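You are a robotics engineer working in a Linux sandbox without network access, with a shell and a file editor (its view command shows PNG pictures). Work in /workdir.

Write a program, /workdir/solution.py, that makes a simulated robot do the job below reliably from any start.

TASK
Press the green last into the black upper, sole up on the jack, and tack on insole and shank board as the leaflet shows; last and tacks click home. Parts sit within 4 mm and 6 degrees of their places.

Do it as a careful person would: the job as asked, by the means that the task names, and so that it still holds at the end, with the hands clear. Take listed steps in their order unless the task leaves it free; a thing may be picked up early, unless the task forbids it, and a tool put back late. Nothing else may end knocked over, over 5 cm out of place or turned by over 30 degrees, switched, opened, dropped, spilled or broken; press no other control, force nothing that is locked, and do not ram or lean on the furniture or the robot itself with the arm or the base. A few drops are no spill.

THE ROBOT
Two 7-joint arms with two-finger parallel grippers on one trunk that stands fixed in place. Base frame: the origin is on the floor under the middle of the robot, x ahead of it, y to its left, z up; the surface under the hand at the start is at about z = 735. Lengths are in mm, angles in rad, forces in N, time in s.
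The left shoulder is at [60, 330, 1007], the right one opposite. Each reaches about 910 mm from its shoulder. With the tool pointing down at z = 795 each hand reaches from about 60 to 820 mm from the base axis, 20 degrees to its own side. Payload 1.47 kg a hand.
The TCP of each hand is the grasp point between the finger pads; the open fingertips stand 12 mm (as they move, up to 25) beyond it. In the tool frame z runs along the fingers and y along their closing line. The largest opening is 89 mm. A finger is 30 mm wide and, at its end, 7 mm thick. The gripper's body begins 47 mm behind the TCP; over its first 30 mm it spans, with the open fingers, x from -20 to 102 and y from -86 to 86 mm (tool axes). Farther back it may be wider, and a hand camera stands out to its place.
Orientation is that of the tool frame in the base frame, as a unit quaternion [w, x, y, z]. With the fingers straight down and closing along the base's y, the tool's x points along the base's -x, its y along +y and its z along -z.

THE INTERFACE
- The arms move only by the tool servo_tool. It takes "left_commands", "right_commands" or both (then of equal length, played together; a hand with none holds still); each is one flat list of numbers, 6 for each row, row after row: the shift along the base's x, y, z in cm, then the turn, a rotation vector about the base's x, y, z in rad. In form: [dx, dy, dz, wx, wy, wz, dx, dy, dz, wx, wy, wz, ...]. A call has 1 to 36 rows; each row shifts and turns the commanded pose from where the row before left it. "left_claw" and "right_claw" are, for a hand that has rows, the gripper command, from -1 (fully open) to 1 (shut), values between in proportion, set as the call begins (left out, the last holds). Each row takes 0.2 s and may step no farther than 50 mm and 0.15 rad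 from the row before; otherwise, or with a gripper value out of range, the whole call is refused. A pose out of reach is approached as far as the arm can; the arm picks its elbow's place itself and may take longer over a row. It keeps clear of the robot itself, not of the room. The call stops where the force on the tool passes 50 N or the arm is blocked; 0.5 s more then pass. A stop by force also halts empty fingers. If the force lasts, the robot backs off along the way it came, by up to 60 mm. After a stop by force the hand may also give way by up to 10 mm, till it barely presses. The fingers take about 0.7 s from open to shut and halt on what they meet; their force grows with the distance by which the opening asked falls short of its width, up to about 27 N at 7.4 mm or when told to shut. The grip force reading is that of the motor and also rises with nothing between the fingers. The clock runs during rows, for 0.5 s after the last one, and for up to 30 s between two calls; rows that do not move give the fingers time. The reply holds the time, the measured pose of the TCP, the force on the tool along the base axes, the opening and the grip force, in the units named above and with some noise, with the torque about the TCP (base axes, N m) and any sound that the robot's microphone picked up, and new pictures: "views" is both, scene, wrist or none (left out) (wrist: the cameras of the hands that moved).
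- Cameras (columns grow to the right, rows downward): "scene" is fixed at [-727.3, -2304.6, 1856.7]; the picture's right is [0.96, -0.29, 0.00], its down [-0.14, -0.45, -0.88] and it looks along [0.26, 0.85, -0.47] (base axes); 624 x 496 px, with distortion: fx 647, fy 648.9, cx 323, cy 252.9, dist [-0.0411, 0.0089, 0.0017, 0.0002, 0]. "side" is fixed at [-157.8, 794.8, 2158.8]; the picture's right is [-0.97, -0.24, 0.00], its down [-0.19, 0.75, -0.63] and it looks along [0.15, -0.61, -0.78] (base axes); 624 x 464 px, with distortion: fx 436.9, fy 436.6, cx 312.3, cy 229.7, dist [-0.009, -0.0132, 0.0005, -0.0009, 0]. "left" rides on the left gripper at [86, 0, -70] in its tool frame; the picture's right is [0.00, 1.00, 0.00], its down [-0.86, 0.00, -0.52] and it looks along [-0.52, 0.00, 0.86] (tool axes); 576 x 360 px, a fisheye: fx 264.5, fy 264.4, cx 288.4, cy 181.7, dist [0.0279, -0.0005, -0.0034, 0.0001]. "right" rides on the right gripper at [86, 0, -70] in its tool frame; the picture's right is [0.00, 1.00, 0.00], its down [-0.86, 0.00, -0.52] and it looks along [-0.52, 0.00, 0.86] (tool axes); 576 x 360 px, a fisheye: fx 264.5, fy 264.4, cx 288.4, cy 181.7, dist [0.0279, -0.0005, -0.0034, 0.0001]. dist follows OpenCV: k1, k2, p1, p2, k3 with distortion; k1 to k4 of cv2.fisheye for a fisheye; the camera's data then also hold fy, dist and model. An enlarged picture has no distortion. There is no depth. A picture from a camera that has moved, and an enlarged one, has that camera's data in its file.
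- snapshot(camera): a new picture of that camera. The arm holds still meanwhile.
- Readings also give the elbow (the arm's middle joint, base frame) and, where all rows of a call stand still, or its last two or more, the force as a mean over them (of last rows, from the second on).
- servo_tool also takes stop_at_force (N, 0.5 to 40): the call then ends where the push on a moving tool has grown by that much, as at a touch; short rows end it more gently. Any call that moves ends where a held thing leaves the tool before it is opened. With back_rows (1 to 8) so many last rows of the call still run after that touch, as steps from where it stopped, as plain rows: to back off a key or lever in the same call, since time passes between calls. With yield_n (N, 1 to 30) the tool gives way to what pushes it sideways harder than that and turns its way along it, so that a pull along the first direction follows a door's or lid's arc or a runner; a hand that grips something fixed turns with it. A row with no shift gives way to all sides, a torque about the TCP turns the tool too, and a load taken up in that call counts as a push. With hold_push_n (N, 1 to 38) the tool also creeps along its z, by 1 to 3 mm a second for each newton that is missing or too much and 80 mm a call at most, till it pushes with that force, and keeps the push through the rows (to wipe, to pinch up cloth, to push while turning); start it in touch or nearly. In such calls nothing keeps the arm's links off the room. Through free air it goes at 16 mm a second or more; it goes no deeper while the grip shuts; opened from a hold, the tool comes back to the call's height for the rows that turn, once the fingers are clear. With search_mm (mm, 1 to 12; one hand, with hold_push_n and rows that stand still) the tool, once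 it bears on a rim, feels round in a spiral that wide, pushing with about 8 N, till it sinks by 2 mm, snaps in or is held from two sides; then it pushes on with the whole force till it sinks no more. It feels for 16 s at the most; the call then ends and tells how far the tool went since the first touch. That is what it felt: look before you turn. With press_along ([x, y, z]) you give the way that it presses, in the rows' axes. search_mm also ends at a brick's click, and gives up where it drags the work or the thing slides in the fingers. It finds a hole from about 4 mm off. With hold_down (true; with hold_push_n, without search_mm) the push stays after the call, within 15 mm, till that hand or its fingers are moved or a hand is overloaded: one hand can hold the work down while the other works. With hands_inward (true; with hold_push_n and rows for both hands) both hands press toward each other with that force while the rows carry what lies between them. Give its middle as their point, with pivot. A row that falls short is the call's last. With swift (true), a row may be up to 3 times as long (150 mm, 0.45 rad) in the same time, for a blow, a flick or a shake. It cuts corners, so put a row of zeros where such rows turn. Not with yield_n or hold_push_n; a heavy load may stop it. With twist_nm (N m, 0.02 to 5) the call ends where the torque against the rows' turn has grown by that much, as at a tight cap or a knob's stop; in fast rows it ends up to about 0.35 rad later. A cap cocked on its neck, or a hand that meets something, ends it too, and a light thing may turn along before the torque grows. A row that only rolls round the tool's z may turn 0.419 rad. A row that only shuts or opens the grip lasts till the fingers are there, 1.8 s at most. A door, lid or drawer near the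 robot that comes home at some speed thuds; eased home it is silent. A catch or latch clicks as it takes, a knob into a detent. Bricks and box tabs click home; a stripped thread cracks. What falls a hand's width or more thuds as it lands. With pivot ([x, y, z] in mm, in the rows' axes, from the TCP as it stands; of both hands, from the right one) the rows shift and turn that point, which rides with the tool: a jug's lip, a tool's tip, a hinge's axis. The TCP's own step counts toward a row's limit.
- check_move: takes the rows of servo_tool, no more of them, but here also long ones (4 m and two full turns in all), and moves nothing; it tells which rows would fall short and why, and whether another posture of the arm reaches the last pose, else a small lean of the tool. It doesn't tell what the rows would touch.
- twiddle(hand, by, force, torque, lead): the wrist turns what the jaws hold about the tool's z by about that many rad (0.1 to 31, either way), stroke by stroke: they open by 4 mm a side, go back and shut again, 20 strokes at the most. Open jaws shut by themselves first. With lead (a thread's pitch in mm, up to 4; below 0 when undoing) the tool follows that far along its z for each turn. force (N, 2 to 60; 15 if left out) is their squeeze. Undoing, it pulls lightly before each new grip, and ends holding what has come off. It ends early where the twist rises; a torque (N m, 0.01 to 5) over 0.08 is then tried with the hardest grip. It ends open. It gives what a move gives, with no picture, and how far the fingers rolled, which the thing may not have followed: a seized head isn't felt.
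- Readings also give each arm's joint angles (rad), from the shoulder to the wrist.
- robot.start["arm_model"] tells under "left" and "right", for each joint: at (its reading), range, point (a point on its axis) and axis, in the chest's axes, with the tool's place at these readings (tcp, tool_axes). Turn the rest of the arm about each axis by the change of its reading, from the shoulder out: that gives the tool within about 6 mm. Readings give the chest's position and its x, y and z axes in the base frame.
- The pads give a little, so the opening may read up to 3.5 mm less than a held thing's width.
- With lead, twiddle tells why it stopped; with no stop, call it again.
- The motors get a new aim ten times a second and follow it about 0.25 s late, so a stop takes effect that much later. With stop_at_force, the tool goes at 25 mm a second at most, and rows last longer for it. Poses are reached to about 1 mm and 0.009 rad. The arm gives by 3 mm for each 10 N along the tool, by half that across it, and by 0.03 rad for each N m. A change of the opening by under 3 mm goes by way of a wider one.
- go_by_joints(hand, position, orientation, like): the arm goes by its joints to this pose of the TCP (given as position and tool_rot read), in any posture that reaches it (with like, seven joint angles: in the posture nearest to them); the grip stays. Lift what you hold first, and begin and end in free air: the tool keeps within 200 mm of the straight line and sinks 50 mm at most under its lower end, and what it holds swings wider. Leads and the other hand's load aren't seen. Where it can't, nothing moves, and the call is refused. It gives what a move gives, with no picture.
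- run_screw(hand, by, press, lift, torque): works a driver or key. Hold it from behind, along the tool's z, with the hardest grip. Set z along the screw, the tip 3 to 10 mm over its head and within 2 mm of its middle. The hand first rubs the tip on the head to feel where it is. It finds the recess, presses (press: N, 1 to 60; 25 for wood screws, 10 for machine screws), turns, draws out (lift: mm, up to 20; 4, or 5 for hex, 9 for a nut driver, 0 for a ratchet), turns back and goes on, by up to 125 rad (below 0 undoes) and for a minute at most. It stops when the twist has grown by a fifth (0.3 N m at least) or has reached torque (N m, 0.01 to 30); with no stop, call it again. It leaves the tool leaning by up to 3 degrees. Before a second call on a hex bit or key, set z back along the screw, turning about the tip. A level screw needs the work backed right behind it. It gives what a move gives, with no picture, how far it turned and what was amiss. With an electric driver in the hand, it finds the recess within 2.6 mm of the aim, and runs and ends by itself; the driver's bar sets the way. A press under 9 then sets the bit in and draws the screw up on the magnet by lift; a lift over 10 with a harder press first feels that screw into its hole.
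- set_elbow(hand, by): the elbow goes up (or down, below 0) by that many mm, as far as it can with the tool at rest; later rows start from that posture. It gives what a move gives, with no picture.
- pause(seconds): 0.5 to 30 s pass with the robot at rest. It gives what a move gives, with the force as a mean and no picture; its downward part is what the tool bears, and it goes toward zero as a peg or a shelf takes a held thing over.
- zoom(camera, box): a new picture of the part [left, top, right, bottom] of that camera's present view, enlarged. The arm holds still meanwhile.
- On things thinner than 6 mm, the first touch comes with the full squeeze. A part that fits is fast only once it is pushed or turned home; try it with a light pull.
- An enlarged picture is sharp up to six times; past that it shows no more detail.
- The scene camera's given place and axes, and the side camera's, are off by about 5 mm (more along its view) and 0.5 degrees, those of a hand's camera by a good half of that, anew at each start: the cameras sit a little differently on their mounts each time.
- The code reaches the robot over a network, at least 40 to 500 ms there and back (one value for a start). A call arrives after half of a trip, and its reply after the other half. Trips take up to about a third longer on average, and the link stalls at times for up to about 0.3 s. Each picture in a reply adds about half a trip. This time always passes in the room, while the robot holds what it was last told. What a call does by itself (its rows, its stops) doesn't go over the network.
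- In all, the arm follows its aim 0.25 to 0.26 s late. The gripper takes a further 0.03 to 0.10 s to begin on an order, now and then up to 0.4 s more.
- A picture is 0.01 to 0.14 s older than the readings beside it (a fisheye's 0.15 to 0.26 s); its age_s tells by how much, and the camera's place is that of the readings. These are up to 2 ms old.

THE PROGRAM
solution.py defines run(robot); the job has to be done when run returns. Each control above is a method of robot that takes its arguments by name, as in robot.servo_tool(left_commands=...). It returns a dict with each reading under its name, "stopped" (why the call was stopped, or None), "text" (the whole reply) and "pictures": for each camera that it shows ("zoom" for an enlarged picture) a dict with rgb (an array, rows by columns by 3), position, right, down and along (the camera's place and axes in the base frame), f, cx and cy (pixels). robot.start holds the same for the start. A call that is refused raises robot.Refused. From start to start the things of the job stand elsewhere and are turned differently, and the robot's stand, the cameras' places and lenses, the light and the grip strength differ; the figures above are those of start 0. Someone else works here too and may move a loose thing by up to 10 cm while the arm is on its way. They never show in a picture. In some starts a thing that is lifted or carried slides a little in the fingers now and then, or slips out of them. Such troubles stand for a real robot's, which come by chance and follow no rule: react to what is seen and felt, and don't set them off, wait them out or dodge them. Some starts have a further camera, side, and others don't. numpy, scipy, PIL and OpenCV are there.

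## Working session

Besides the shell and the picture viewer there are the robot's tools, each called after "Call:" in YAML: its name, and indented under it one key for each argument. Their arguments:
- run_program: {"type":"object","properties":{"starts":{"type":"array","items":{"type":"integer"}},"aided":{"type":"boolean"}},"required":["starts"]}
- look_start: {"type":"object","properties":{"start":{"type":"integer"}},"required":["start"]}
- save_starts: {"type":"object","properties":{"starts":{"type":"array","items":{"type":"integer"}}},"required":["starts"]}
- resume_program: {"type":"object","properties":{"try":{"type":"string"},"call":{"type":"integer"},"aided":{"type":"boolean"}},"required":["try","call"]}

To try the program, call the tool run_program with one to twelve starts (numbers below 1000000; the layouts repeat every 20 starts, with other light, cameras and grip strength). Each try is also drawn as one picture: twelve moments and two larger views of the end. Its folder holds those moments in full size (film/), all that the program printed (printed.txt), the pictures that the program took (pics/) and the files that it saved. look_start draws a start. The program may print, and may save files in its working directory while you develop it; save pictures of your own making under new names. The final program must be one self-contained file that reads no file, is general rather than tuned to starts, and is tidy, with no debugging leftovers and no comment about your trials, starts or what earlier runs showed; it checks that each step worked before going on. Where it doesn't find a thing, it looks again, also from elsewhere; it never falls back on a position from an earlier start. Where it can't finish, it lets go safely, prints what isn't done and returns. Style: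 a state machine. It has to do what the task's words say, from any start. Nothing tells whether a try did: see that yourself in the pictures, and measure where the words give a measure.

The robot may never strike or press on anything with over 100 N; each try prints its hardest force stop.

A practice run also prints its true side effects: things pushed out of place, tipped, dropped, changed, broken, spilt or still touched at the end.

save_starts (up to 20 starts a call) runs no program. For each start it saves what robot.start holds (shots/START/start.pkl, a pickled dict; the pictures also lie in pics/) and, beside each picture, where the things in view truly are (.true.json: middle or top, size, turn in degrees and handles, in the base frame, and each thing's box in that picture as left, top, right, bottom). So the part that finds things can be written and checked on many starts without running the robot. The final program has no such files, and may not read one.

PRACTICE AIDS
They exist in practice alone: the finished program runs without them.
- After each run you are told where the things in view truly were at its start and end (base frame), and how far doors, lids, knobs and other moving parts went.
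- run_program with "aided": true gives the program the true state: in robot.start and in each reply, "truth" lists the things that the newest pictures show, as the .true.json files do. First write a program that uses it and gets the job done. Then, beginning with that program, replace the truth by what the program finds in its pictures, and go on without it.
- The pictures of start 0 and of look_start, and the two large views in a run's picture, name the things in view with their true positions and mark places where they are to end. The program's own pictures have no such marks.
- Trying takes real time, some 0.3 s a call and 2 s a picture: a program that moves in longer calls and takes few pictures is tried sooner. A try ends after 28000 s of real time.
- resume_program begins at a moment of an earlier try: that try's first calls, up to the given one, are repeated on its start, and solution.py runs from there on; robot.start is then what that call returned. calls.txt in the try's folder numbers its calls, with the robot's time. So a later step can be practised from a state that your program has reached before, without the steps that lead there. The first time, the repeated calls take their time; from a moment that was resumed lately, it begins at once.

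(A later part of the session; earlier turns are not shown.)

```bash
cd /workdir; cat src/35_cell.py src/38_grips.py src/25_hand.py src/22_tables.py src/22b_obstacles.py src/23_parts.py
```

```text
class Cell:
    """The robot, its latest readings, what is known of the room, and how many things have clicked home and stayed."""

    def __init__(self, robot):
        self.robot, self.reply = robot, dict(robot.start)
        self.clicks, self.still = 0, True
        self.left, self.right = Arm(self, "left"), Arm(self, "right")
        self.arms = self.left, self.right
        self.blocks = {"mast": [Block(Pose(), (-145, -85), (-30, 30), (0, 1600))]}

    def call(self, control, **arguments):
        try:
            reply = getattr(self.robot, control)(**arguments)
        except self.robot.Refused as refusal:
            raise Refusal(f"{control} was refused: {refusal}") from refusal
        self.reply.update(reply)
        self.still = control in ("pause", "zoom", "snapshot")
        sounds = " ".join(line for line in reply["text"].splitlines() if line.startswith("heard"))
        self.clicks += sounds.count("snap") + sounds.count("click") - sounds.count("pop")
        return reply

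    def distance(self, points, without=()):
        blocks = [block for name, group in self.blocks.items() if name not in without for block in group]
        return np.min([block.distance(points) for block in blocks], axis=0)

    def nearer(self, point):
        """Both arms, the one on the point's side first."""
        return self.arms if point[1] > 60 else self.arms[::-1]


# ---------------------------------------------------------------- ways to get at a tack

Grip = collections.namedtuple("Grip", "part held source")  # the part's pose in the tool frame, and where it was taken
Way = collections.namedtuple("Way", "cost tool opening width ready")  # from a ready grip the tack can be driven


def lying_grip(tack, floor, twist, lean, along, lift):
    """A grip on a lying tack: the tool's pose, the width between its pads, and how high their edge passes the head.

    The pads are twisted from the tack's length and lean onto one corner, which is lifted so far off the floor.
    The head's middle is so far along them.
    """
    R, reach = turn(Z, heading(-tack.R[:, 0]) + twist) @ turn(Y, lean) @ DOWNWARD, tip_reach(2 * FLANGE)
    middle = np.r_[(tack @ SPOOL.middle)[:2], floor + FLANGE]
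    edge = FLANGE + (15 * abs(R[2, 0]) + along * R[2, 0] + lift - FLANGE) / -R[2, 2]
    tool = Pose(middle - R @ [along, 0, reach + edge - FLANGE], R)
    x, y, z = (tool.inv @ tack @ Tack.points).T
    y = np.r_[0, y[(np.abs(x) < 17) & (z < reach + 4)]]
    return tool @ Pose((y.max() + y.min()) / 2 * Y), np.ptp(y), edge


def tack_ways(tack, floor):
    """The grips on a tack that stands in its block or lies on a floor of this height. Ready ones come first."""
    if tack.R[2, 0] < -0.9:
        for yaw in (0, 45, -45, 90, -90):
            yield Way(abs(yaw) / 90, Pose(tack.p + (2.5 + tip_reach(2 * FLANGE)) * Z, turn(Z, yaw) @ DOWNWARD), 26, 12, True)
        return
    if abs(tack.R[2, 0]) < 0.17:
        yield from (Way(0, lying_grip(tack, floor, 0, 0, -9.4, 0.5)[0], opening, 12, True) for opening in (25, 20))
    for twist, lean, along, lift in itertools.product(
            range(0, 360, 10), (0, -12, 12, -22, 22, -33), (0, 5, -5, 9, -9, 12.5, -12.5), (0.5, 2.5, 4.5, 6.5)):
        tool, width, edge = lying_grip(tack, floor, twist, lean, along, lift)
        askew = abs((twist + 90) % 180 - 90)
        cost = (np.interp(askew, (0, 30, 60, 90), (0, 2, 3, 2)) + abs(lean) / 30 + abs(along) / 30
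                + np.interp(edge, (2.5, 5, 7), (0, 1.5, 5)) * np.interp(askew, (0, 90), (1, 0.3)))
        if edge < 7:
            yield from (Way(cost + (12 - spare) / 12, tool, width + spare, width, False) for spare in (12, 6))


def pin_down(held, azimuth):
    """The turn of the tool that points a held tack's pin down, with the hand's camera toward this azimuth."""
    R = frame(-Z, X) @ held.R.T
    return turn(Z, azimuth - heading(R @ (CAMERA.p - held.p))) @ R


# ---------------------------------------------------------------- the gripper

OPEN = 89.0
CAMERA_TILT = 31.15
CAMERA = Pose([86, 0, -69], turn(Y, -CAMERA_TILT) @ turn(Z, 90))


def box(x, y, z):
    return np.array(list(itertools.product(x, y, z)), float)


def tip_reach(gap):
    """How far the fingertips stand beyond the TCP: the fingers swing forward on their links as they close."""
    return float(np.sqrt(55**2 - (gap / 2 - 9) ** 2) - 29.7)


def hand_solids(gap):
    """The gripper as boxes in the tool frame."""
    tip, half = tip_reach(gap), gap / 2
    solids = [box((-22, 22), (-52, 52), (-80, -47)), box((-40, 40), (-52, 52), (-150, -80))]
    for s in (1, -1):
        solids += [box((-15.5, 15.5), (s * half, s * (half + 7)), (tip - 40, tip)),
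                   box((-10, 10), (s * half, s * (half + 13)), (tip - 42, tip - 8)),
                   box((-13, 13), (s * half, s * (half + 27)), (tip - 58, tip - 36)),
                   np.vstack([box((-13, 13), (s * half, s * (half + 36)), (tip - 50,)),
                              box((-13, 13), (s * 15, s * 62), (-80,))])]
    return solids + [box((-58, -30), (-20, 20), (-125, -72)), box((74, 108), (-16, 16), (-98, -60)),
                     np.vstack([box((74, 88), (-8, 8), (-86,)), box((25, 42), (-8, 8), (-125,))])]


def in_the_way(gap):
    """What the hand's own camera sees of it: the fingers and the front of the body."""
    return hand_solids(gap)[2:10] + [box((-20, 48), (-75, 75), (-47,))]


def surface_points(solids, spacing=9.0):
    """Points along all lines between the corners of each solid."""
    points = []
    for corners in solids:
        for a, b in itertools.combinations(corners, 2):
            points.append(np.linspace(a, b, int(np.linalg.norm(b - a) / spacing) + 2))
    points = np.concatenate(points)
    return points[np.unique(np.round(points / 3), axis=0, return_index=True)[1]]


@functools.lru_cache(maxsize=None)
def hand_points(gap):
    return surface_points(hand_solids(gap))

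UPPER_SHAPE = loft([
    [-0.8, 0.1, 71.1, 0, 0, 0, 0, 0, 0, 0], [-0.5, 0.2, 73.4, 9.3, 8.6, 8.9, 8.5, 7.7, 7, 6.7],
    [-0.3, 0.2, 73, 19.6, 19, 19.1, 18.2, 16.8, 15.6, 15], [-0.3, 0.3, 72.5, 27.7, 26.5, 26.4, 25.3, 23.2, 21.5, 20.4],
    [-0.4, 0.3, 71.9, 33.2, 31.4, 31.1, 29.7, 26.5, 24.4, 23.4], [-0.8, 0.4, 71.2, 36.5, 35.1, 34.2, 31.9, 28.7, 26.1, 25],
    [-1.2, 0.5, 70.3, 37.1, 35.9, 34.6, 31.9, 29, 26.3, 25.2], [-1.8, 0.7, 69.7, 36, 35.2, 34, 31.6, 28.6, 25.9, 24.8],
    [-2.9, 0.7, 69.7, 35, 33.8, 32.7, 30.9, 28.1, 25.1, 24.5], [-4.1, 0.9, 70.2, 35.2, 34.1, 32.8, 31, 29, 24.9, 21.9],
    [-3.6, 1, 63.3, 38.7, 37.1, 35.9, 34.1, 31.9, 23.7, 15.6], [-2.1, 1.2, 53.1, 43.2, 41.8, 40.9, 39.1, 34.1, 20, 2.6],
    [-0.2, 1.3, 45.4, 47.7, 46.1, 45.7, 43.6, 35.6, 22.2, 3.5], [1.3, 1.6, 41.1, 48.1, 46.6, 46.6, 45.3, 37.9, 23.1, 4.5],
    [2.3, 1.7, 37.6, 43.7, 43.3, 43.2, 42.1, 37.6, 22.6, 5.5], [3.1, 1.8, 35.5, 37.2, 37.5, 37.6, 36.8, 33.9, 21.4, 6.6],
    [3.3, 1.9, 33.8, 30.5, 31, 31.1, 30.5, 28.8, 20.4, 7.5], [3.2, 1.9, 33.1, 22.8, 23.5, 23.3, 22.9, 22.6, 18.4, 7.6],
    [3, 1.8, 32.6, 15.6, 15.4, 15.3, 15.1, 14.9, 13.7, 6.5], [2.5, 1.7, 32.9, 7.2, 6.1, 6.1, 6.2, 6.3, 6.8, 3.7],
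    [2, 1.7, 30.9, 0, 0, 0, 0, 0, 0, 0],
], [[-130.9, -128.1, -127.8, -126.6, -123.2, -120.5, -119.1], [132.5, 130.3, 129.8, 129.8, 129.5, 129.9, 129.8]])

LAST_SHAPE = loft([
    [-0.6, 1.2, 83.8, 0, 0, 0, 0, 0, 0, 0], [-0.5, 1.1, 84.5, 8.2, 8.9, 8.6, 8.2, 7, 6.6, 6.3],
    [-0.4, 0.9, 85.2, 16, 16.6, 16.6, 16.4, 14.5, 13, 12.1], [-0.3, 0.8, 85, 22.2, 22.9, 23.8, 22.2, 19.8, 17.6, 16.2],
    [-0.4, 0.8, 85.2, 25.5, 27, 27.9, 25, 21.9, 19.8, 18.1], [-0.3, 0.8, 85.2, 27.7, 30.1, 30.5, 27.5, 23.7, 21.2, 19.3],
    [-0.4, 1.1, 85.2, 28.5, 31, 30.7, 27.9, 23.8, 20.8, 19.7], [-0.3, 1.7, 85.2, 28.5, 31.2, 31.2, 28.2, 23.3, 19.6, 19],
    [-0.4, 2.1, 85.4, 27.2, 29.8, 31.6, 28.5, 22.5, 17.7, 16], [-1.8, 2.3, 84.6, 28.5, 29.4, 30.9, 29.2, 21.7, 13.1, 8.4],
    [-2.6, 2.1, 69.9, 31.1, 32, 32.5, 31.5, 24, 8.3, 0.9], [-2.4, 1.6, 57.5, 36, 36.5, 36.4, 35.9, 27.9, 10, 1],
    [-1, 1.2, 48.3, 39.7, 40.6, 40.2, 40, 27.6, 11.6, 1], [0.4, 1.2, 42.8, 40.6, 41.7, 40.8, 39, 26.8, 12.4, 1],
    [1.5, 1.6, 39.2, 37.2, 38.3, 37.4, 34.9, 26.3, 12.5, 1], [1.7, 2.7, 36.5, 31.3, 32.3, 32.1, 29.9, 24.4, 11.6, 1],
    [2.1, 4.2, 34.8, 24.8, 25.8, 25.5, 23.7, 20, 10.1, 1], [2.2, 6, 33.5, 17.9, 19, 18.5, 17.2, 14.3, 7.7, 1.1],
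    [2, 7.7, 32.7, 11, 11.6, 11.7, 11.1, 9.1, 5.4, 1.1], [1.5, 9.3, 32.2, 5.3, 5.7, 5.9, 5.7, 4.8, 3.1, 1.1],
    [0.9, 11, 32.1, 0, 0, 0, 0, 0, 0, 0],
], [[-121.1, -122.6, -123.9, -121.7, -117.3, -114.2, -112.8], [126.7, 126.8, 126.3, 125.1, 120, 112.3, 106.1]])



# ---------------------------------------------------------------- obstacles


class Block:
    """A box in the room. Its back may lean: the front face then slopes away by so much per mm of height."""

    def __init__(self, pose, x, y, z, lean=0.0):
        self.inv, self.lean = pose.inv, lean
        self.low, self.high = np.array([x, y, z], float).T

    def distance(self, points):
        q = self.inv @ points
        out = np.maximum(self.low - q, q - self.high)
        if self.lean:
            slope = (self.low[0] + self.lean * (q[:, 2] - self.low[2]) - q[:, 0]) / np.hypot(1, self.lean)
            out[:, 0] = np.maximum(out[:, 0], slope)
        return np.linalg.norm(np.maximum(out, 0), axis=1) + np.minimum(out.max(1), 0)

    def shades(self, point):
        """Whether a point is under the block or behind it."""
        q = self.inv @ point
        return q[0] > self.low[0] and self.low[1] - 0.5 * (q[0] - self.low[0]) < q[1] < self.high[1] + 0.5 * (q[0] - self.low[0])


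class Prism:
    """Whatever stands, up to some height, on the marked cells of a square grid round the pose."""

    def __init__(self, pose, marked, grain, height):
        self.inv, self.grain, self.height = pose.inv, grain, height
        self.field = grain * (ndimage.distance_transform_edt(~marked) - ndimage.distance_transform_edt(marked))

    def distance(self, points):
        q, half = self.inv @ points, len(self.field) // 2
        cells = np.clip(q[:, :2] / self.grain, -half, half)
        aside = ndimage.map_coordinates(self.field, cells.T + half, order=1, mode="nearest")
        out = np.c_[aside + np.linalg.norm(q[:, :2] - cells * self.grain, axis=1), q[:, 2] - self.height]
        return np.linalg.norm(np.maximum(out, 0), axis=1) + np.minimum(out.max(1), 0)

# ---------------------------------------------------------------- the parts

BENCH = 735.0
RAILS = 14.0  # the height of the rails on which the sheets are laid out
THICK = 3.0
LEAN = 0.7  # of the leaflets, mm back for each mm up


def rectangle(x, y):
    return [(x[0], y[0]), (x[1], y[0]), (x[1], y[1]), (x[0], y[1])]


class Sheet:
    """The insole or the shank board. Its frame is on the upper face, at the waist hole, with x to the toe."""

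    GRIP = -53.0  # between two rails

    def __init__(self, name, colour, layer, holes, edges):
        self.name, self.holes, self.on_seat = name, np.outer(holes, X), Pose(layer * THICK * Z)
        x, left, right = np.array(edges, float).T
        self.outline = np.r_[np.c_[x, left], np.c_[x, right][::-1]]
        self.pattern = Pattern(((colour,), 0, [self.outline]))
        self.points = np.c_[self.outline, np.zeros(len(self.outline))]
        left, right = (np.interp(self.GRIP - 15, x, side) for side in (left, right))
        self.width, self.centre = left - right, (left + right) / 2


HEEL, WAIST, TOE = -95.0, 0.0, 75.0
INSOLE = Sheet("insole", "white", 1, (WAIST, HEEL, TOE), [
    (-122, 5, -5), (-118, 14, -14), (-110, 21, -21), (-100, 25, -25), (-85, 26.5, -26), (-70, 27.5, -25.5),
    (-35, 28.5, -21), (-20, 30.5, -20.5), (0, 33.5, -24), (25, 38, -33.5), (45, 39.5, -39.5), (60, 37.5, -40),
    (80, 31.5, -35.5), (100, 21.5, -26), (115, 10.5, -15), (122, 2, -6)])
SHANK = Sheet("shank board", "red", 2, (WAIST, HEEL), [
    (-116, 4, -4), (-110, 16, -16), (-103, 21, -21), (-94, 23.3, -23.3), (10, 18, -18), (17.5, 12, -12)])


class Shoe:
    """The upper or the last. Its frame is that of its shape."""

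    def __init__(self, name, paints, solid, give, take):
        self.name, self.paints, self.solid = name, paints, solid
        self.give, self.take = give, np.array(take)
        self.points = solid.corners[::3].reshape(-1, 3)
        self.pattern = Pattern((paints, 30, [np.r_[solid.corners[:, 1, :2], solid.corners[::-1, -2, :2]]]))

    def resting(self, place, yaw, roll):
        """Its pose on the bench; the roll is 0 with the sole up and 180 with the sole down."""
        R = turn(Z, yaw) @ turn(X, roll) @ DOWNWARD
        middle = R @ self.solid.middle
        return Pose([place[0] - middle[0], place[1] - middle[1], BENCH - (self.points @ R[2]).min()], R)

    def blocks(self, pose):
        return [Block(pose, *np.transpose([self.points.min(0), self.points.max(0)]))]


# Where the tool is in the part: for the hand that picks it up by the ankle, and for the one that takes it by the sole.
# On the heavy last the fingers lean, so that their lower corners pinch it over its centre of mass.
UPPER = Shoe("upper", ("black", "dark"), UPPER_SHAPE, give=Pose([-35, -2, 62]), take=(-15, -3, 5))
LAST = Shoe("last", ("green",), LAST_SHAPE, give=Pose([-31, 0, 61], turn(Y, 12)), take=(-21, -1, 1.5))

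LAST_HOLES = np.array([[WAIST, 0, -2.3], [HEEL, 0, 0.4], [TOE, 0, -0.4]])  # in the frame of the insole's underside

# The jack's frame is under the middle of its plate, with x from the heel cup to the toe pad.
PLATE = 12.0
CUP = [(-45, 39), (-90, 39), (-116, 28), (-127, 11), (-127, -11), (-116, -28), (-90, -39), (-45, -39)]
JACK = Pattern(
    (("steel", "orange"), PLATE, [rectangle((-138, 138), (-54, 54))]),
    (("orange",), 77, [rectangle((72, 91), (-25, 25)),
                       CUP + [(-45, -26), (-85, -26), (-103, -14), (-103, 14), (-85, 26), (-45, 26)]]))
SHOE_ON_JACK = Pose([4, 0.5, 124], DOWNWARD)
SEAT_ON_JACK = Pose([7, 1, 125.4])


def jack_blocks(jack):
    cup = cv2.fillPoly(np.zeros((301, 301), np.uint8), [np.array(CUP)[:, ::-1] + 150], 1)
    return {"plate": [Block(jack, (-138, 138), (-54, 54), (0, PLATE))],
            "jack": [Block(jack, (70, 93), (-26, 26), (0, 81)), Prism(jack, cv2.dilate(cup, disc(1)) > 0, 1.0, 78)]}


# A tack's frame is under its head, with x along the pin.
HEAD, PIN, FLANGE = 16.2, 16.6, 6.05
SPOOL = lathe((-HEAD, -15.6, -14, -13.2, -3, -2.2, 0), (5.4, FLANGE, FLANGE, 4.9, 4.9, FLANGE, FLANGE))


class Tack:
    """One of the three tacks, by the hole that it goes into."""

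    points = np.vstack([SPOOL.corners[::5, ::2].reshape(-1, 3), np.outer(np.linspace(0, PIN, 6), X)])

    def __init__(self, name, x, sheets):
        self.name, self.hole = name, np.array([x, 0, sheets * THICK])


TACKS = (Tack("waist tack", WAIST, 2), Tack("heel tack", HEEL, 2), Tack("toe tack", TOE, 1))
```

```bash
cd /workdir; cat src/24_finding.py src/21_sight.py
```

```text
# ---------------------------------------------------------------- finding the parts in pictures


def find_heads(view, level):
    """The yellow patches that are about as large as a tack's head at this level: their middles (pixels) and masks."""
    scale = view.scale(view.on_plane(view.centre, level * Z))
    mask = cv2.morphologyEx(np.uint8(paint(view, "yellow") > 0.5), cv2.MORPH_CLOSE, disc(max(1.5, 1.5 * scale)))
    _, labels, stats, middles = cv2.connectedComponentsWithStats(mask)
    return [(middles[i], labels == i) for i in range(1, len(stats)) if 35 < stats[i, cv2.CC_STAT_AREA] / scale**2 < 700]


def find_head(view, near, leeway):
    """The head nearest to a point, if there is one within the leeway."""
    def away(head):
        return np.linalg.norm(head[0] - view.project(near)) / view.scale(near)

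    return min((head for head in find_heads(view, near[2]) if away(head) < leeway), key=away, default=None)


def pin_marks(view, tack):
    """Points along that part of the pin which the head does not hide from the view."""
    slant = np.radians(np.clip(angle(tack.R[:, 0], tack.p - view.pose.p), 25, 90))
    return np.outer(np.linspace(min(1.5 + FLANGE / np.tan(slant), PIN - 6), PIN - 2.5, 24), X)


def find_pin(view, tack, leeway, swing):
    """Looks for the pin's two edges within so many mm and degrees of the tack's pin.

    Returns how clear they are (0 to 1.5), and two pixels on the line between them.
    """
    grain, marks = 0.13, pin_marks(view, tack)
    along, across = marks[:, :1] - marks[:, 0].mean(), unit(np.cross(tack.R[:, 0], tack.p - view.pose.p))
    offsets = np.arange(-leeway - 2.7, leeway + 2.7, grain)
    image = cv2.GaussianBlur(tones(view.rgb), (0, 0), 0.2 * view.scale(tack.p)) * np.float32([0.6, 3, 2])
    best = -1.0, None
    for slope in np.tan(np.radians(np.arange(-swing, swing + 0.1, 1.0))):
        points = (tack @ marks)[:, None] + across * (offsets + slope * along)[..., None]
        strip = ndimage.uniform_filter1d(sample(image, view.project(points)), 5, axis=0)
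        edge = np.sqrt(np.minimum(np.linalg.norm(np.gradient(strip, grain, axis=1), axis=-1), 0.8)).mean(0)
        score = np.minimum(edge[10:-30], edge[30:-10]) + (edge[10:-30] + edge[30:-10] - edge[:-40] - edge[40:]) / 2
        if score.max() > best[0]:
            best = float(score.max()), view.project(points[[0, -1], score.argmax() + 20])
    return best


def pin_misses(views, tack, lines):
    """How far (mm) the tack's pin is from the planes in which the views saw it."""
    return np.concatenate([(tack @ pin_marks(view, tack)[[0, -1]] - view.pose.p) @ unit(np.cross(*view.rays(pixels)))
                           for view, pixels in zip(views, lines)])


def tack_pose(middle, direction):
    """The pose of a tack from the middle of its head and the direction of its pin."""
    direction = unit(direction)
    up = Z if abs(direction[2]) < 0.9 else X
    return Pose(middle + HEAD / 2 * direction, frame(direction, up - direction * (up @ direction)))


def fit_tack(views, near, leeway):
    """A tack that lies or stands near a point, from views in which its whole head shows; or None."""
    heads = [find_head(view, near, leeway) for view in views]
    if any(head is None for head in heads):
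        return None
    middle = triangulate(views, [pixel for pixel, _ in heads])

    def overlap(tack):
        masks = [(SPOOL.mask(view, tack) > 0, mask) for view, (_, mask) in zip(views, heads)]
        return min((a & b).sum() / (a | b).sum() for a, b in masks)

    lying = max((tack_pose(middle, turn(Z, yaw) @ X + rise * Z) for yaw in range(0, 180, 12) for rise in (-0.35, 0, 0.35)),
                key=overlap)
    standing = tack_pose(middle, -Z)
    if overlap(standing) > overlap(lying):
        return standing if overlap(standing) > 0.75 else None
    lying = fit_shape(SPOOL, views, lying, [1, 1, 1, 20, 20, 20], reach=(1.5, 1, 0.6))[1]
    tacks = [tack_pose(lying @ SPOOL.middle, way * lying.R[:, 0]) for way in (1, -1)]
    tack = max(tacks, key=lambda t: sum(find_pin(view, t, 1.0, 4)[0] for view in views))
    middle, direction, seen = tack @ SPOOL.middle, tack.R[:, 0], [find_pin(view, tack, 1.0, 4)[1] for view in views]
    step = solve(lambda s: pin_misses(views, tack_pose(middle, direction + s), seen), [0.04] * 3, 0.4)
    tack = tack_pose(middle, direction + step)
    return tack if overlap(tack) > 0.8 else None


def fit_held_tack(views, tool, held):
    """The tack's pose in the tool frame, from the hand's own view and one from the side; or None."""
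    start, heads = held, [np.argwhere(paint(view, "yellow") > 0.5)[:, ::-1] for view in views]
    for leeways in (((2.5, 2), (5, 14)), ((1.5, 2), (2, 5))):
        tack = tool @ held
        lines = [find_pin(view, tack, *leeway) for view, leeway in zip(views, leeways)]
        rims = []
        for view, head in zip(views, heads):
            along = unit(view.project(tack @ X) - view.project(tack.p))
            head = head[np.linalg.norm(head - view.project(tack.p), axis=1) < 13 * view.scale(tack.p)]
            if len(head) > 8 * view.scale(tack.p) ** 2:
                rims.append((view, along, np.percentile(head @ along, 99.5)))

        def misses(step):
            moved = tool @ start.nudged(step)
            ends = [((view.project(moved @ SPOOL.corners[-1]) @ along).max() - rim) / view.scale(moved.p) / 4
                    for view, along, rim in rims]
            return np.r_[pin_misses(views, moved, [pixels for _, pixels in lines]), ends]

        held = start.nudged(solve(misses, [4, 1.5, 4, 0.015, 0.15, 0.015], 0.25))
    return held if min(clear for clear, _ in lines) > 0.55 else None


class Plan:
    """What the views show of the bench, laid out on its plane."""

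    def __init__(self, views, middle, reach, grain):
        self.middle, self.points, self.grain = middle, level_grid(middle, reach, grain), grain
        self.mat, self.white = (self.painted(views, name) for name in ("mat", "white"))

    def painted(self, views, name):
        laid = [lay(view, paint(view, name), self.points) for view in views]
        return np.any([(share > 0.5) & seen for share, seen in laid], axis=0)

    def screen(self, azimuth):
        """From 0 to 1, how much stands close by the middle toward this azimuth."""
        q = (self.points - self.middle) @ turn(Z, azimuth)
        return 1 - self.mat[(q[..., 0] > 11) & (q[..., 0] < 24) & (np.abs(q[..., 1]) < 10)].mean()

    def relief(self, view, tack):
        """What the view from above shows round a tack. Boards have a low rim; all else is as high as the tack block."""
        q = tack.inv @ view.on_plane(view.project(self.points), tack.p, tack.R[:, 2])
        itself = (q[..., 0] > -HEAD - 2) & (q[..., 0] < PIN + 2) & (np.abs(q[..., 1]) < np.where(q[..., 0] < 2, FLANGE + 2, 3.5))
        marked = cv2.morphologyEx(np.uint8(~self.painted([view], "mat or its glow") & ~itself), cv2.MORPH_OPEN, disc(2))
        islands = ndimage.binary_fill_holes(marked == 0) & (marked > 0)
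        sheets = cv2.morphologyEx(marked * (self.white | self.painted([view], "red")), cv2.MORPH_OPEN, disc(4))
        high = islands | (sheets > 0) | (cv2.erode(marked, disc(12 / self.grain)) > 0)
        return [Prism(Pose(self.middle), marked > 0, self.grain, 4.5), Prism(Pose(self.middle), high, self.grain, 22)]

    def leaflets(self, beyond):
        """A block for each of the big white boards that lean on the bench beyond this x."""
        paper = np.uint8(self.white & ~self.mat & (self.points[..., 0] > beyond))
        paper = cv2.morphologyEx(paper, cv2.MORPH_CLOSE, disc(6 / self.grain))
        labels = ndimage.label(paper)[0]
        cores = cv2.erode(np.uint8(ndimage.binary_fill_holes(paper)), disc(40 / self.grain), borderValue=0)
        blocks = []
        for label in set(labels[cores > 0]) - {0}:
            points = self.points[labels == label]

            def front(yaw):
                turned = points @ turn(Z, yaw)
                return turned[turned[:, 0] < np.percentile(turned[:, 0], 0.1) + 12]

            yaw = max(range(-20, 21), key=lambda y: len(front(y)))
            edge = front(yaw)
            blocks.append(Block(Pose(BENCH * Z, turn(Z, yaw)), edge[:, 0].min() + np.array([-4, 200]),
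                                (edge[:, 1].min() - 10, edge[:, 1].max() + 10), (0, 270), LEAN))
        return blocks


def match_shoe(shoe, view, poses, leeway):
    """Shifts each pose across the view to where the shoe's paint best fills its silhouette. Gives scores and poses."""
    def small(image):
        return cv2.resize(np.float32(image), None, fx=0.25, fy=0.25, interpolation=cv2.INTER_AREA)

    share = small((2 * paint(view, *shoe.paints) - 1) * (1 - hidden_by(view, view.hands)))
    matches = []
    for pose in poses:
        middle = pose @ shoe.solid.middle
        scale = view.scale(middle) / 4
        mask, pad = small(shoe.solid.mask(view, pose)), int(leeway * scale)
        ring = cv2.dilate(mask, disc(10 * scale)) - mask
        kernel = mask / (2 * mask.sum() + 1) - ring / (2 * ring.sum() + 1)
        _, score, _, at = cv2.minMaxLoc(cv2.matchTemplate(np.pad(share, pad), kernel, cv2.TM_CCORR))
        found = view.on_plane(view.project(middle) + 4 * (np.array(at) - pad), middle, view.pose.R[:, 2])
        matches.append((score, pose.shifted(found - middle)))
    return matches


def fit_lying_shoe(shoe, views, rough):
    """The shoe on the bench near a rough pose, whichever side it lies on. The first view is the one from above."""
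    guesses = []
    for end, roll in itertools.product((0, 180), (180, 100, -100, 0)):
        poses = [shoe.resting(rough.p, heading(rough.R[:, 0]) + end + yaw, roll) for yaw in range(-18, 19, 6)]
        pose = max(match_shoe(shoe, views[0], poses, 60), key=first)[1]
        pose = shoe.resting(pose @ shoe.solid.middle, heading(pose.R[:, 0]), roll)
        guesses.append((sum(match_shoe(shoe, view, [pose], 6)[0][0] for view in views), pose))
    best = 0.0, None
    for _, guess in sorted(guesses, key=first, reverse=True)[:3]:
        best = max(best, fit_shape(shoe.solid, views, guess, [15, 15, 3, 8, 4, 8]), key=first)
        if best[0] > 0.7:
            break
    return best

# ---------------------------------------------------------------- colours, patterns and holes

# The ranges of each paint's tones, counted from those of the bench's mat.
PAINTS = {
    "mat": ((-0.9, 0.5), (-0.05, 0.05), (-0.05, 0.05)),
    "mat or its glow": ((-1.6, 0.5), (-0.07, 0.13), (-0.22, 0.06)),
    "green": ((-1.5, -0.25), (-0.03, 0.08), (-0.16, -0.04)),
    "black": ((-2.6, -0.65), (0.07, 0.2), (0.06, 0.165)),
    "dark": ((-4.0, -1.45), (-0.1, 0.25), (-0.12, 0.2)),
    "steel": ((-2.6, -0.45), (0.0, 0.14), (0.13, 0.27)),
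    "white": ((-0.4, 0.9), (0.08, 0.22), (0.03, 0.2)),
    "red": ((-1.7, -0.4), (0.72, 1.1), (-0.14, 0.1)),
    "orange": ((-2.2, -0.1), (0.58, 1.0), (-0.95, -0.33)),
    "yellow": ((-1.6, 0.7), (0.1, 0.46), (-2.0, -0.55)),
}


def balanced(view):
    """The view's tones, counted from those of the mat in it, which takes out the exposure and the colour cast."""
    if view.tones is None:
        all_tones, usual = tones(view.rgb), np.array([5.0, -0.16, -0.09])
        mat = all_tones[np.all(np.abs(all_tones - usual) < [0.7, 0.1, 0.1], axis=-1)]
        if len(mat) > 0.02 * all_tones[..., 0].size:
            usual = np.median(mat[mat[:, 0] >= np.median(mat[:, 0])], axis=0)
        view.tones = all_tones - usual.astype(np.float32)
    return view.tones


def paint(view, *names):
    """For each pixel, from 0 to 1, whether it has one of these paints."""
    share = 0
    for name in names:
        low, high = np.array(PAINTS[name], np.float32).T
        inside = np.minimum(balanced(view) - low, high - balanced(view)) / np.float32([0.2, 0.04, 0.04])
        share = share + np.clip(inside.min(-1) + 0.5, 0, 1)
    return np.minimum(share, 1)


def level_grid(middle, reach, grain):
    """A square of points on the level plane through the middle; x grows down its rows and y along them."""
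    offsets = np.arange(-round(reach / grain), round(reach / grain) + 1) * grain
    return middle + offsets[:, None, None] * X + offsets[None, :, None] * Y


def lay(view, image, points):
    """What an image of the view's size holds at a grid of points, and which of these are in sight."""
    pixels = np.clip(view.project(points), -10, 5000)
    hidden = cv2.dilate(hidden_by(view, view.hands), disc(4))
    return sample(image, pixels), view.shows(pixels) & (sample(hidden, pixels) == 0)


class Pattern:
    """How a thing looks from above. Each layer has its paints, its height and the outlines that it fills."""

    def __init__(self, *layers):
        self.layers = layers
        self.reach = max(np.linalg.norm(o, axis=1).max() for _, _, outlines in layers for o in outlines) + 12

    @functools.lru_cache(maxsize=None)
    def kernels(self, grain):
        half, kernels = int(self.reach / grain) + 1, []
        for _, _, outlines in self.layers:
            mask = np.zeros((4 * (2 * half + 1),) * 2, np.uint8)
            for outline in outlines:
                cv2.fillPoly(mask, [np.round((np.array(outline)[:, ::-1] / grain + half) * 4 + 1.5).astype(np.int32)], 1)
            ring = cv2.dilate(mask, disc(4 * max(8 / grain, 3))) - mask
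            kernel = (mask / mask.sum() - ring / ring.sum()).astype(np.float32) * 8
            kernels.append(cv2.resize(kernel, (2 * half + 1,) * 2, interpolation=cv2.INTER_AREA))
        return kernels

    def best(self, view, near, span, grain, yaws):
        points = level_grid(near, span + self.reach, grain)
        plans = []
        for paints, height, _ in self.layers:
            image = cv2.GaussianBlur(paint(view, *paints), (0, 0), 0.1 + 0.4 * grain * view.scale(near))
            share, seen = lay(view, image, points + height * Z)
            plans.append(np.float32((2 * share - 1) * seen))
        allowed = np.linalg.norm(points - near, axis=-1) <= span
        found = -1.0, None
        for yaw in yaws:
            score = 0
            for plan, kernel in zip(plans, self.kernels(grain)):
                turned = cv2.warpAffine(kernel, cv2.getRotationMatrix2D((len(kernel) // 2,) * 2, yaw, 1), kernel.shape)
                score = score + cv2.filter2D(plan, -1, turned, borderType=cv2.BORDER_CONSTANT) / len(plans)
            score = np.where(allowed, score, -1)
            if score.max() > found[0]:
                found = float(score.max()), Pose(points[np.unravel_index(score.argmax(), score.shape)], turn(Z, yaw))
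        return found

    def search(self, view, near, span, yaw=0.0, swing=180.0):
        """The best match (0 to 1) and its pose, at the level of the point near and within span of it."""
        score, pose = self.best(view, near, span, 4.0, yaw + np.arange(-swing, swing + 1, 6.0))
        if score < 0.25:
            return score, pose
        return self.best(view, pose.p, 7, 1.0, heading(pose.R[:, 0]) + np.arange(-4, 4.1, 1.0))


def find_hole(view, point, leeway=3.0, radius=2.0):
    """The pixel of the middle of the hole that lies in a level face near the point, or None."""
    grain = radius / 6
    points = level_grid(point, leeway + 3.5 * radius, grain)
    pixels = view.project(points)
    patch = sample(cv2.GaussianBlur(view.rgb, (0, 0), max(0.5, 0.5 * grain * view.scale(point))), pixels)
    contrast = np.linalg.norm(np.log((patch + 8.0) / (cv2.medianBlur(patch, 33) + 8.0)), axis=-1).astype(np.float32)
    away = np.hypot(*np.mgrid[-11:12, -11:12])
    inside, around = away < 5.5, (away > 8) & (away < 11)
    score = cv2.filter2D(np.minimum(contrast, 0.6), -1, inside / inside.sum() - around / around.sum())
    score[(np.linalg.norm(points - point, axis=-1) > leeway) | ~view.shows(pixels, 2 * radius * view.scale(point))] = 0
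    if score.max() < 0.2:
        return None
    middle = points[np.unravel_index(score.argmax(), score.shape)]
    for _ in range(4):
        away = np.linalg.norm(points - middle, axis=-1) / radius
        level = max(np.percentile(contrast[away < 0.7], 20), 0.15)
        weight = np.clip(2 * contrast / level - 0.5, 0, 1) * (away < 1.6) + 1e-9
        middle = (points * weight[..., None]).sum((0, 1)) / weight.sum()
    return view.project(middle) if 0.55 < np.sqrt(weight.sum() / np.pi) / 6 < 1.45 else None


def solve(misses, leeway, slack):
    """The small step, within about the leeway, that makes the misses least; those far over the slack count little."""
    leeway, step = np.array(leeway, float), np.zeros(len(leeway))
    for wide in (30, 10, 5, 3, 2, 2, 2):
        miss = misses(step)
        J = np.column_stack([(misses(step + 1e-5 * e) - miss) / 1e-5 for e in np.eye(len(step))])
        w = 1 / slack**2 / (1 + (miss / slack / wide) ** 2) ** 2
        step = step - np.linalg.solve(J.T * w @ J + np.diag(leeway**-2), J.T * w @ miss + step / leeway**2)
    return step


def hole_misses(sightings, pose, mount=None):
    """How far (mm) a part's holes are from where they were seen. A sighting is a view, a hole and its pixel."""
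    return np.concatenate([(view.project(pose @ hole, mount and view.given @ mount) - pixel) / view.scale(pose.p)
                           for view, hole, pixel in sightings])


def sight_holes(views, pose, holes, leeway):
    found = [(view, hole, find_hole(view, pose @ hole, leeway)) for view in views for hole in holes]
    return [(view, hole, pixel) for view, hole, pixel in found
            if pixel is not None and not hidden_by(view, view.hands)[int(pixel[1]), int(pixel[0])]]


def fit_holes(sightings, pose, least, rise, tilt):
    """The pose that fits the sighted holes, or at least so many of them; or None.

    It may rise (mm) and tilt (degrees) by about so much.
    """
    leeway = np.r_[10, 10, rise, np.radians([tilt, tilt, 10])]
    for count in range(len(sightings), least - 1, -1):
        fits = []
        for some in itertools.combinations(sightings, count):
            fit = pose.nudged(solve(lambda step: hole_misses(some, pose.nudged(step)), leeway, 0.25))
            fits.append((np.abs(hole_misses(some, fit)).max(), fit))
        miss, fit = min(fits, key=first)
        if miss < (1.2 if count == len(sightings) else 0.8):
            return fit
    return None


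def fit_mount(sightings, poses):
    """The correction to a hand camera's given place, from the holes of level parts, and the usual miss."""
    def misses(step):
        mount, moves = Pose().nudged(step[:6]), step[6:].reshape(-1, 4)
        return np.concatenate([hole_misses(seen, pose.nudged(np.r_[move[:3], 0, 0, move[3]]), mount)
                               for seen, pose, move in zip(sightings, poses, moves)])

    step = solve(misses, [4, 4, 8, 0.01, 0.01, 0.01] + [15, 15, 0.5, 0.1] * len(poses), 0.25)
    return Pose().nudged(step[:6]), float(np.percentile(np.abs(misses(step)), 85))
```

```bash
cd /workdir; cat src/10_geometry.py src/20_shapes.py
```

```text
"""Lasts a shoe: the upper goes sole up on the jack, the last into it, and insole and shank board are tacked on.

Everything is found with the two hand cameras. The work is a state machine, Job, at the end of the file.
"""

import collections
import contextlib
import enum
import functools
import itertools

import cv2
import numpy as np
from scipy import ndimage
from scipy.interpolate import PchipInterpolator
from scipy.spatial import cKDTree
from scipy.spatial.distance import cdist
from scipy.spatial.transform import Rotation

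# ---------------------------------------------------------------- geometry (mm, base frame)

X, Y, Z = np.eye(3)
DOWNWARD = np.diag([1.0, -1.0, -1.0])  # for a hand: fingers down, closing along y, the camera on the far side


def first(pair):
    return pair[0]


def unit(v):
    v = np.asarray(v, float)
    return v / np.maximum(np.linalg.norm(v, axis=-1, keepdims=True), 1e-12)


def spin(vector):
    return Rotation.from_rotvec(vector).as_matrix()


def turn(axis, degrees):
    return spin(np.radians(degrees) * unit(axis))


def rotvec(R):
    return Rotation.from_matrix(R).as_rotvec()


def angle(a, b):
    return float(np.degrees(np.arccos(np.clip(unit(a) @ unit(b), -1, 1))))


def heading(v):
    return float(np.degrees(np.arctan2(v[1], v[0])))


def frame(x, z):
    """The rotation with this z axis whose x axis is as near to x as can be."""
    z = unit(z)
    x = unit(x - z * (z @ x))
    return np.column_stack([x, np.cross(z, x), z])


class Pose:
    def __init__(self, p=(0, 0, 0), R=np.eye(3)):
        self.p, self.R = np.array(p, float), np.array(R, float)

    def __matmul__(self, other):
        if isinstance(other, Pose):
            return Pose(self @ other.p, self.R @ other.R)
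        return np.asarray(other, float) @ self.R.T + self.p

    @property
    def inv(self):
        return Pose(-self.R.T @ self.p, self.R.T)

    def shifted(self, by):
        return Pose(self.p + by, self.R)

    def nudged(self, step):
        """Shifted by step[:3] and turned about its origin by step[3:], in the base's axes."""
        return Pose(self.p + step[:3], spin(step[3:]) @ self.R)

    def off(self, other):
        """Distance (mm) and angle (degrees) to another pose."""
        return float(np.linalg.norm(self.p - other.p)), float(np.degrees(np.linalg.norm(rotvec(self.R @ other.R.T))))


class View:
    """A picture from a hand's camera. The mount is the correction to the place given for the camera."""

    def __init__(self, picture, given, mount, hands=()):
        self.rgb, self.hands = np.asarray(picture["rgb"]), list(hands)
        self.given, self.pose = given, given @ mount
        self.f = float(picture["f"])
        self.centre = np.array([picture["cx"], picture["cy"]], float)
        self.fisheye = np.array(picture["dist"], float) if picture.get("model") == "fisheye" else None
        self.tones = None

    def _bend(self, theta):
        return theta * (1 + sum(k * theta ** (2 * i + 2) for i, k in enumerate(self.fisheye)))

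    def project(self, points, pose=None):
        pose = pose or self.pose
        q = (np.asarray(points, float) - pose.p) @ pose.R
        if self.fisheye is None:
            return self.f * q[..., :2] / np.maximum(q[..., 2:], 1) + self.centre
        r = np.maximum(np.linalg.norm(q[..., :2], axis=-1, keepdims=True), 1e-9)
        return self.f * q[..., :2] / r * self._bend(np.minimum(np.arctan2(r, q[..., 2:]), 1.6)) + self.centre

    def rays(self, pixels):
        xy = (np.asarray(pixels, float) - self.centre) / self.f
        r = np.maximum(np.linalg.norm(xy, axis=-1, keepdims=True), 1e-9)
        if self.fisheye is not None:
            theta = r
            for _ in range(5):
                theta = theta * r / self._bend(theta)
            xy = xy / r * np.tan(np.minimum(theta, 1.5))
        return unit(np.concatenate([xy, np.ones_like(r)], -1)) @ self.pose.R.T

    def on_plane(self, pixels, point, normal=Z):
        d = self.rays(pixels)
        return self.pose.p + d * ((point - self.pose.p) @ normal / (d @ normal))[..., None]

    def scale(self, point):
        """Pixels to the millimetre at a point."""
        q = (np.asarray(point, float) - self.pose.p) @ self.pose.R
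        return self.f / max(q[2] if self.fisheye is None else np.linalg.norm(q), 1)

    def shows(self, pixels, margin=2):
        size = np.array(self.rgb.shape[1::-1])
        return np.all((pixels >= margin) & (pixels <= size - 1 - margin), axis=-1)


def sample(image, pixels):
    pixels = np.asarray(pixels, np.float32)
    return cv2.remap(image, pixels[..., 0], pixels[..., 1], cv2.INTER_LINEAR, borderMode=cv2.BORDER_REPLICATE)


def triangulate(views, pixels):
    M, b = np.zeros((3, 3)), np.zeros(3)
    for view, pixel in zip(views, pixels):
        d = view.rays(pixel)
        across = np.eye(3) - np.outer(d, d)
        M, b = M + across, b + across @ view.pose.p
    return np.linalg.solve(M, b)

# ---------------------------------------------------------------- shapes and how they are fitted to pictures


class Solid:
    """A shape given as rings of corners, one behind the other."""

    def __init__(self, corners):
        self.corners = corners
        step = np.roll(corners, -1, 1) - corners
        self.points = np.concatenate([corners + step * k / 3 for k in range(3)], 1).reshape(-1, 3)
        self.middle = (self.points.min(0) + self.points.max(0)) / 2

    def mask(self, view, pose):
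        rings = np.clip(view.project(pose @ self.corners), -2000, 3000)
        mask = np.zeros(view.rgb.shape[:2], np.uint8)
        for a, b in zip(rings, rings[1:]):
            fill(mask, np.concatenate([a, b]))
        return mask

    def outline(self, view, pose, mask):
        """The points on the silhouette (their numbers) and the outward normals in the picture."""
        contours = cv2.findContours(mask, cv2.RETR_EXTERNAL, cv2.CHAIN_APPROX_NONE)[0]
        edge = max(contours, key=len)[:, 0].astype(float) if contours else np.zeros((0, 2))
        normal = unit((np.roll(edge, -5, 0) - np.roll(edge, 5, 0))[:, ::-1] * [-1, 1])
        keep = view.shows(edge, 6) & (np.arange(len(edge)) % 5 == 0)
        edge, normal = edge[keep], normal[keep]
        pixels = view.project(pose @ self.points)
        near = cKDTree(pixels).query(edge, 5)[1]
        outmost = np.einsum("ikj,ij->ik", pixels[near], normal).argmax(1)
        return near[np.arange(len(near)), outmost], normal


def loft(table, ends):
    """A shoe-shaped solid: x to the toe, z from the sole to the ankle, origin in the middle of the sole.

    Each row of the table is a cross-section from heel to toe: its middle y, the z of its sole and top, and its half
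    width at seven levels. The ends give the x of heel and toe at those levels.
    """
    table, (back, front) = np.array(table, float), np.array(ends, float)
    at = np.linspace(0, 1, 3 * len(table) - 2)
    rows = PchipInterpolator(np.linspace(0, 1, len(table)), table)(at)
    x = back + (front - back) * (1 - np.cos(np.pi * at[:, None])) / 2
    sole, top, middle, half = rows[:, 1:2], rows[:, 2:3], rows[:, :1], rows[:, 3:]
    z = sole + 6 * (np.arange(7) > 0) + np.array([0, 0, 0.2, 0.45, 0.7, 0.9, 1]) * (top - sole - 6)
    left, right = (np.stack([x, middle + side * half, z], -1) for side in (1, -1))
    return Solid(np.concatenate([left, right[:, ::-1]], 1))


def lathe(stations, radii):
    """A solid that is round about x."""
    x = np.linspace(stations[0], stations[-1], 21)[:, None]
    radius, about = np.interp(x, stations, radii), np.linspace(0, 2 * np.pi, 20, endpoint=False)
    return Solid(np.stack([x + 0 * about, radius * np.cos(about), radius * np.sin(about)], -1))


def fill(mask, pixels):
    cv2.fillConvexPoly(mask, cv2.convexHull(np.round(pixels * 8).astype(np.int32)), 1, cv2.LINE_8, 3)


def disc(radius):
    size = 2 * max(1, int(round(radius))) + 1
    return cv2.getStructuringElement(cv2.MORPH_ELLIPSE, (size, size))


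def tones(rgb):
    """Brightness, and red and blue against green, all as logarithms."""
    log = np.log(cv2.GaussianBlur(rgb.astype(np.float32), (0, 0), 0.8) + 6)
    return np.dstack([log[..., 1], log[..., 0] - log[..., 1], log[..., 2] - log[..., 1]])


def likeness(view, mask, hidden, margin):
    """For each pixel, how much more its colour belongs to the inside of the mask than to its surroundings."""
    cells = np.clip((tones(view.rgb) - [1.7, -0.6, -0.6]) / [0.125, 0.0375, 0.0375], 0, 31).astype(int)
    cells = cells @ [1024, 32, 1]
    inside = cv2.erode(mask, disc(margin / 2)) > hidden
    around = cv2.dilate(mask, disc(margin + 14)) > cv2.dilate(mask, disc(margin / 2)) + hidden
    share = []
    for region in (inside, around):
        counts = np.bincount(cells[region], minlength=32**3).reshape(32, 32, 32) / max(region.sum(), 1)
        share.append(ndimage.gaussian_filter(counts, (1.0, 0.7, 0.7)).ravel())
    return ((share[0] + 1e-6) / (share[0] + share[1] + 6e-6)).astype(np.float32)[cells]


def find_edges(view, like, pixels, normal, reach):
    """Where, along each normal, the thing's colour ends; and how clearly."""
    steps = np.arange(-reach - 6, reach + 7)
    line = pixels[:, None] + normal[:, None] * steps[:, None]
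    total = np.cumsum(sample(like, line), 1)
    drop = (2 * total[:, 5:-6] - total[:, :-11] - total[:, 10:-1])[:, : 2 * reach + 2] / 5
    where = steps[5:-6][: 2 * reach + 2] + 0.5
    best = (drop * np.exp(-0.35 * (where / reach) ** 2)).argmax(1)
    rows = np.arange(len(best))
    fine = where[best][:, None] + np.arange(-3, 3.1, 0.5)
    colour = sample(view.rgb.astype(np.float32), pixels[:, None] + normal[:, None] * fine[..., None])
    slope = np.linalg.norm(colour[:, 2:] - colour[:, :-2], axis=-1) ** 3 + 1e-6
    return (slope * fine[:, 1:-1]).sum(1) / slope.sum(1), np.clip(drop[rows, best] * 2 - 0.3, 0, 1)


def hidden_by(view, solids):
    hidden = np.zeros(view.rgb.shape[:2], np.uint8)
    for corners in solids:
        if ((corners - view.pose.p) @ view.pose.R[:, 2]).min() > 5:
            fill(hidden, np.clip(view.project(corners), -2000, 3000))
    return hidden


def match_outline(shape, view, pose, hidden, reach_mm, like=None):
    """Pairs the silhouette's points with edges in the picture."""
    reach = int(max(3, reach_mm * view.scale(pose.p)))
    mask = shape.mask(view, pose)
    if like is None:
        like = likeness(view, mask, hidden, min(reach, 14))
    index, normal = shape.outline(view, pose, mask)
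    pixels = view.project(pose @ shape.points[index])
    keep = view.shows(pixels, 4)
    keep[keep] = hidden[pixels[keep, 1].astype(int), pixels[keep, 0].astype(int)] == 0
    index, normal, pixels = index[keep], normal[keep], pixels[keep]
    if len(index) == 0:
        return index, normal, pixels, np.zeros(0), like
    along, weight = find_edges(view, like, pixels, normal, reach)
    return index, normal, pixels + normal * along[:, None], weight, like


def fit_shape(shape, views, pose, leeway, reach=(12, 8, 5, 3, 2), solids=()):
    """Moves the pose till the silhouette lies on the edges in all views.

    The leeway says how far the pose is expected to move along and about the base's axes (mm, degrees).
    Returns the share of the visible silhouette that lies on an edge, and the pose.
    """
    leeway = np.array(leeway, float) * np.r_[np.ones(3), np.full(3, np.pi / 180)]
    hidden = [hidden_by(view, list(solids) + view.hands) for view in views]
    start, step, agree = pose, np.zeros(6), 0.0
    for reach_mm in reach:
        likes = [None] * len(views)
        for _ in range(2):
            matches = [match_outline(shape, v, pose, h, reach_mm, k) for v, h, k in zip(views, hidden, likes)]
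            likes = [m[4] for m in matches]
            weight = np.concatenate([m[3] for m in matches])
            if weight.sum() < 10:
                return 0.0, pose

            def misses(step):
                moved = start.nudged(step)
                return np.concatenate([
                    ((v.project(moved @ shape.points[i]) - edge) * normal).sum(1) / v.scale(moved.p)
                    for v, (i, normal, edge, _, _) in zip(views, matches)])

            for _ in range(4):
                miss = misses(step)
                J = np.column_stack([(misses(step + 1e-4 * e) - miss) / 1e-4 for e in np.eye(6)])
                w = 0.3 * weight / (1 + (miss / (0.1 + reach_mm / 3)) ** 2) ** 2
                step = step - np.linalg.solve(J.T * w @ J + np.diag(leeway**-2), J.T * w @ miss + step / leeway**2)
            pose = start.nudged(step)
            agree = float(np.mean((np.abs(misses(step)) < 0.75 * reach_mm) & (weight > 0.2)))
    return agree, pose
```

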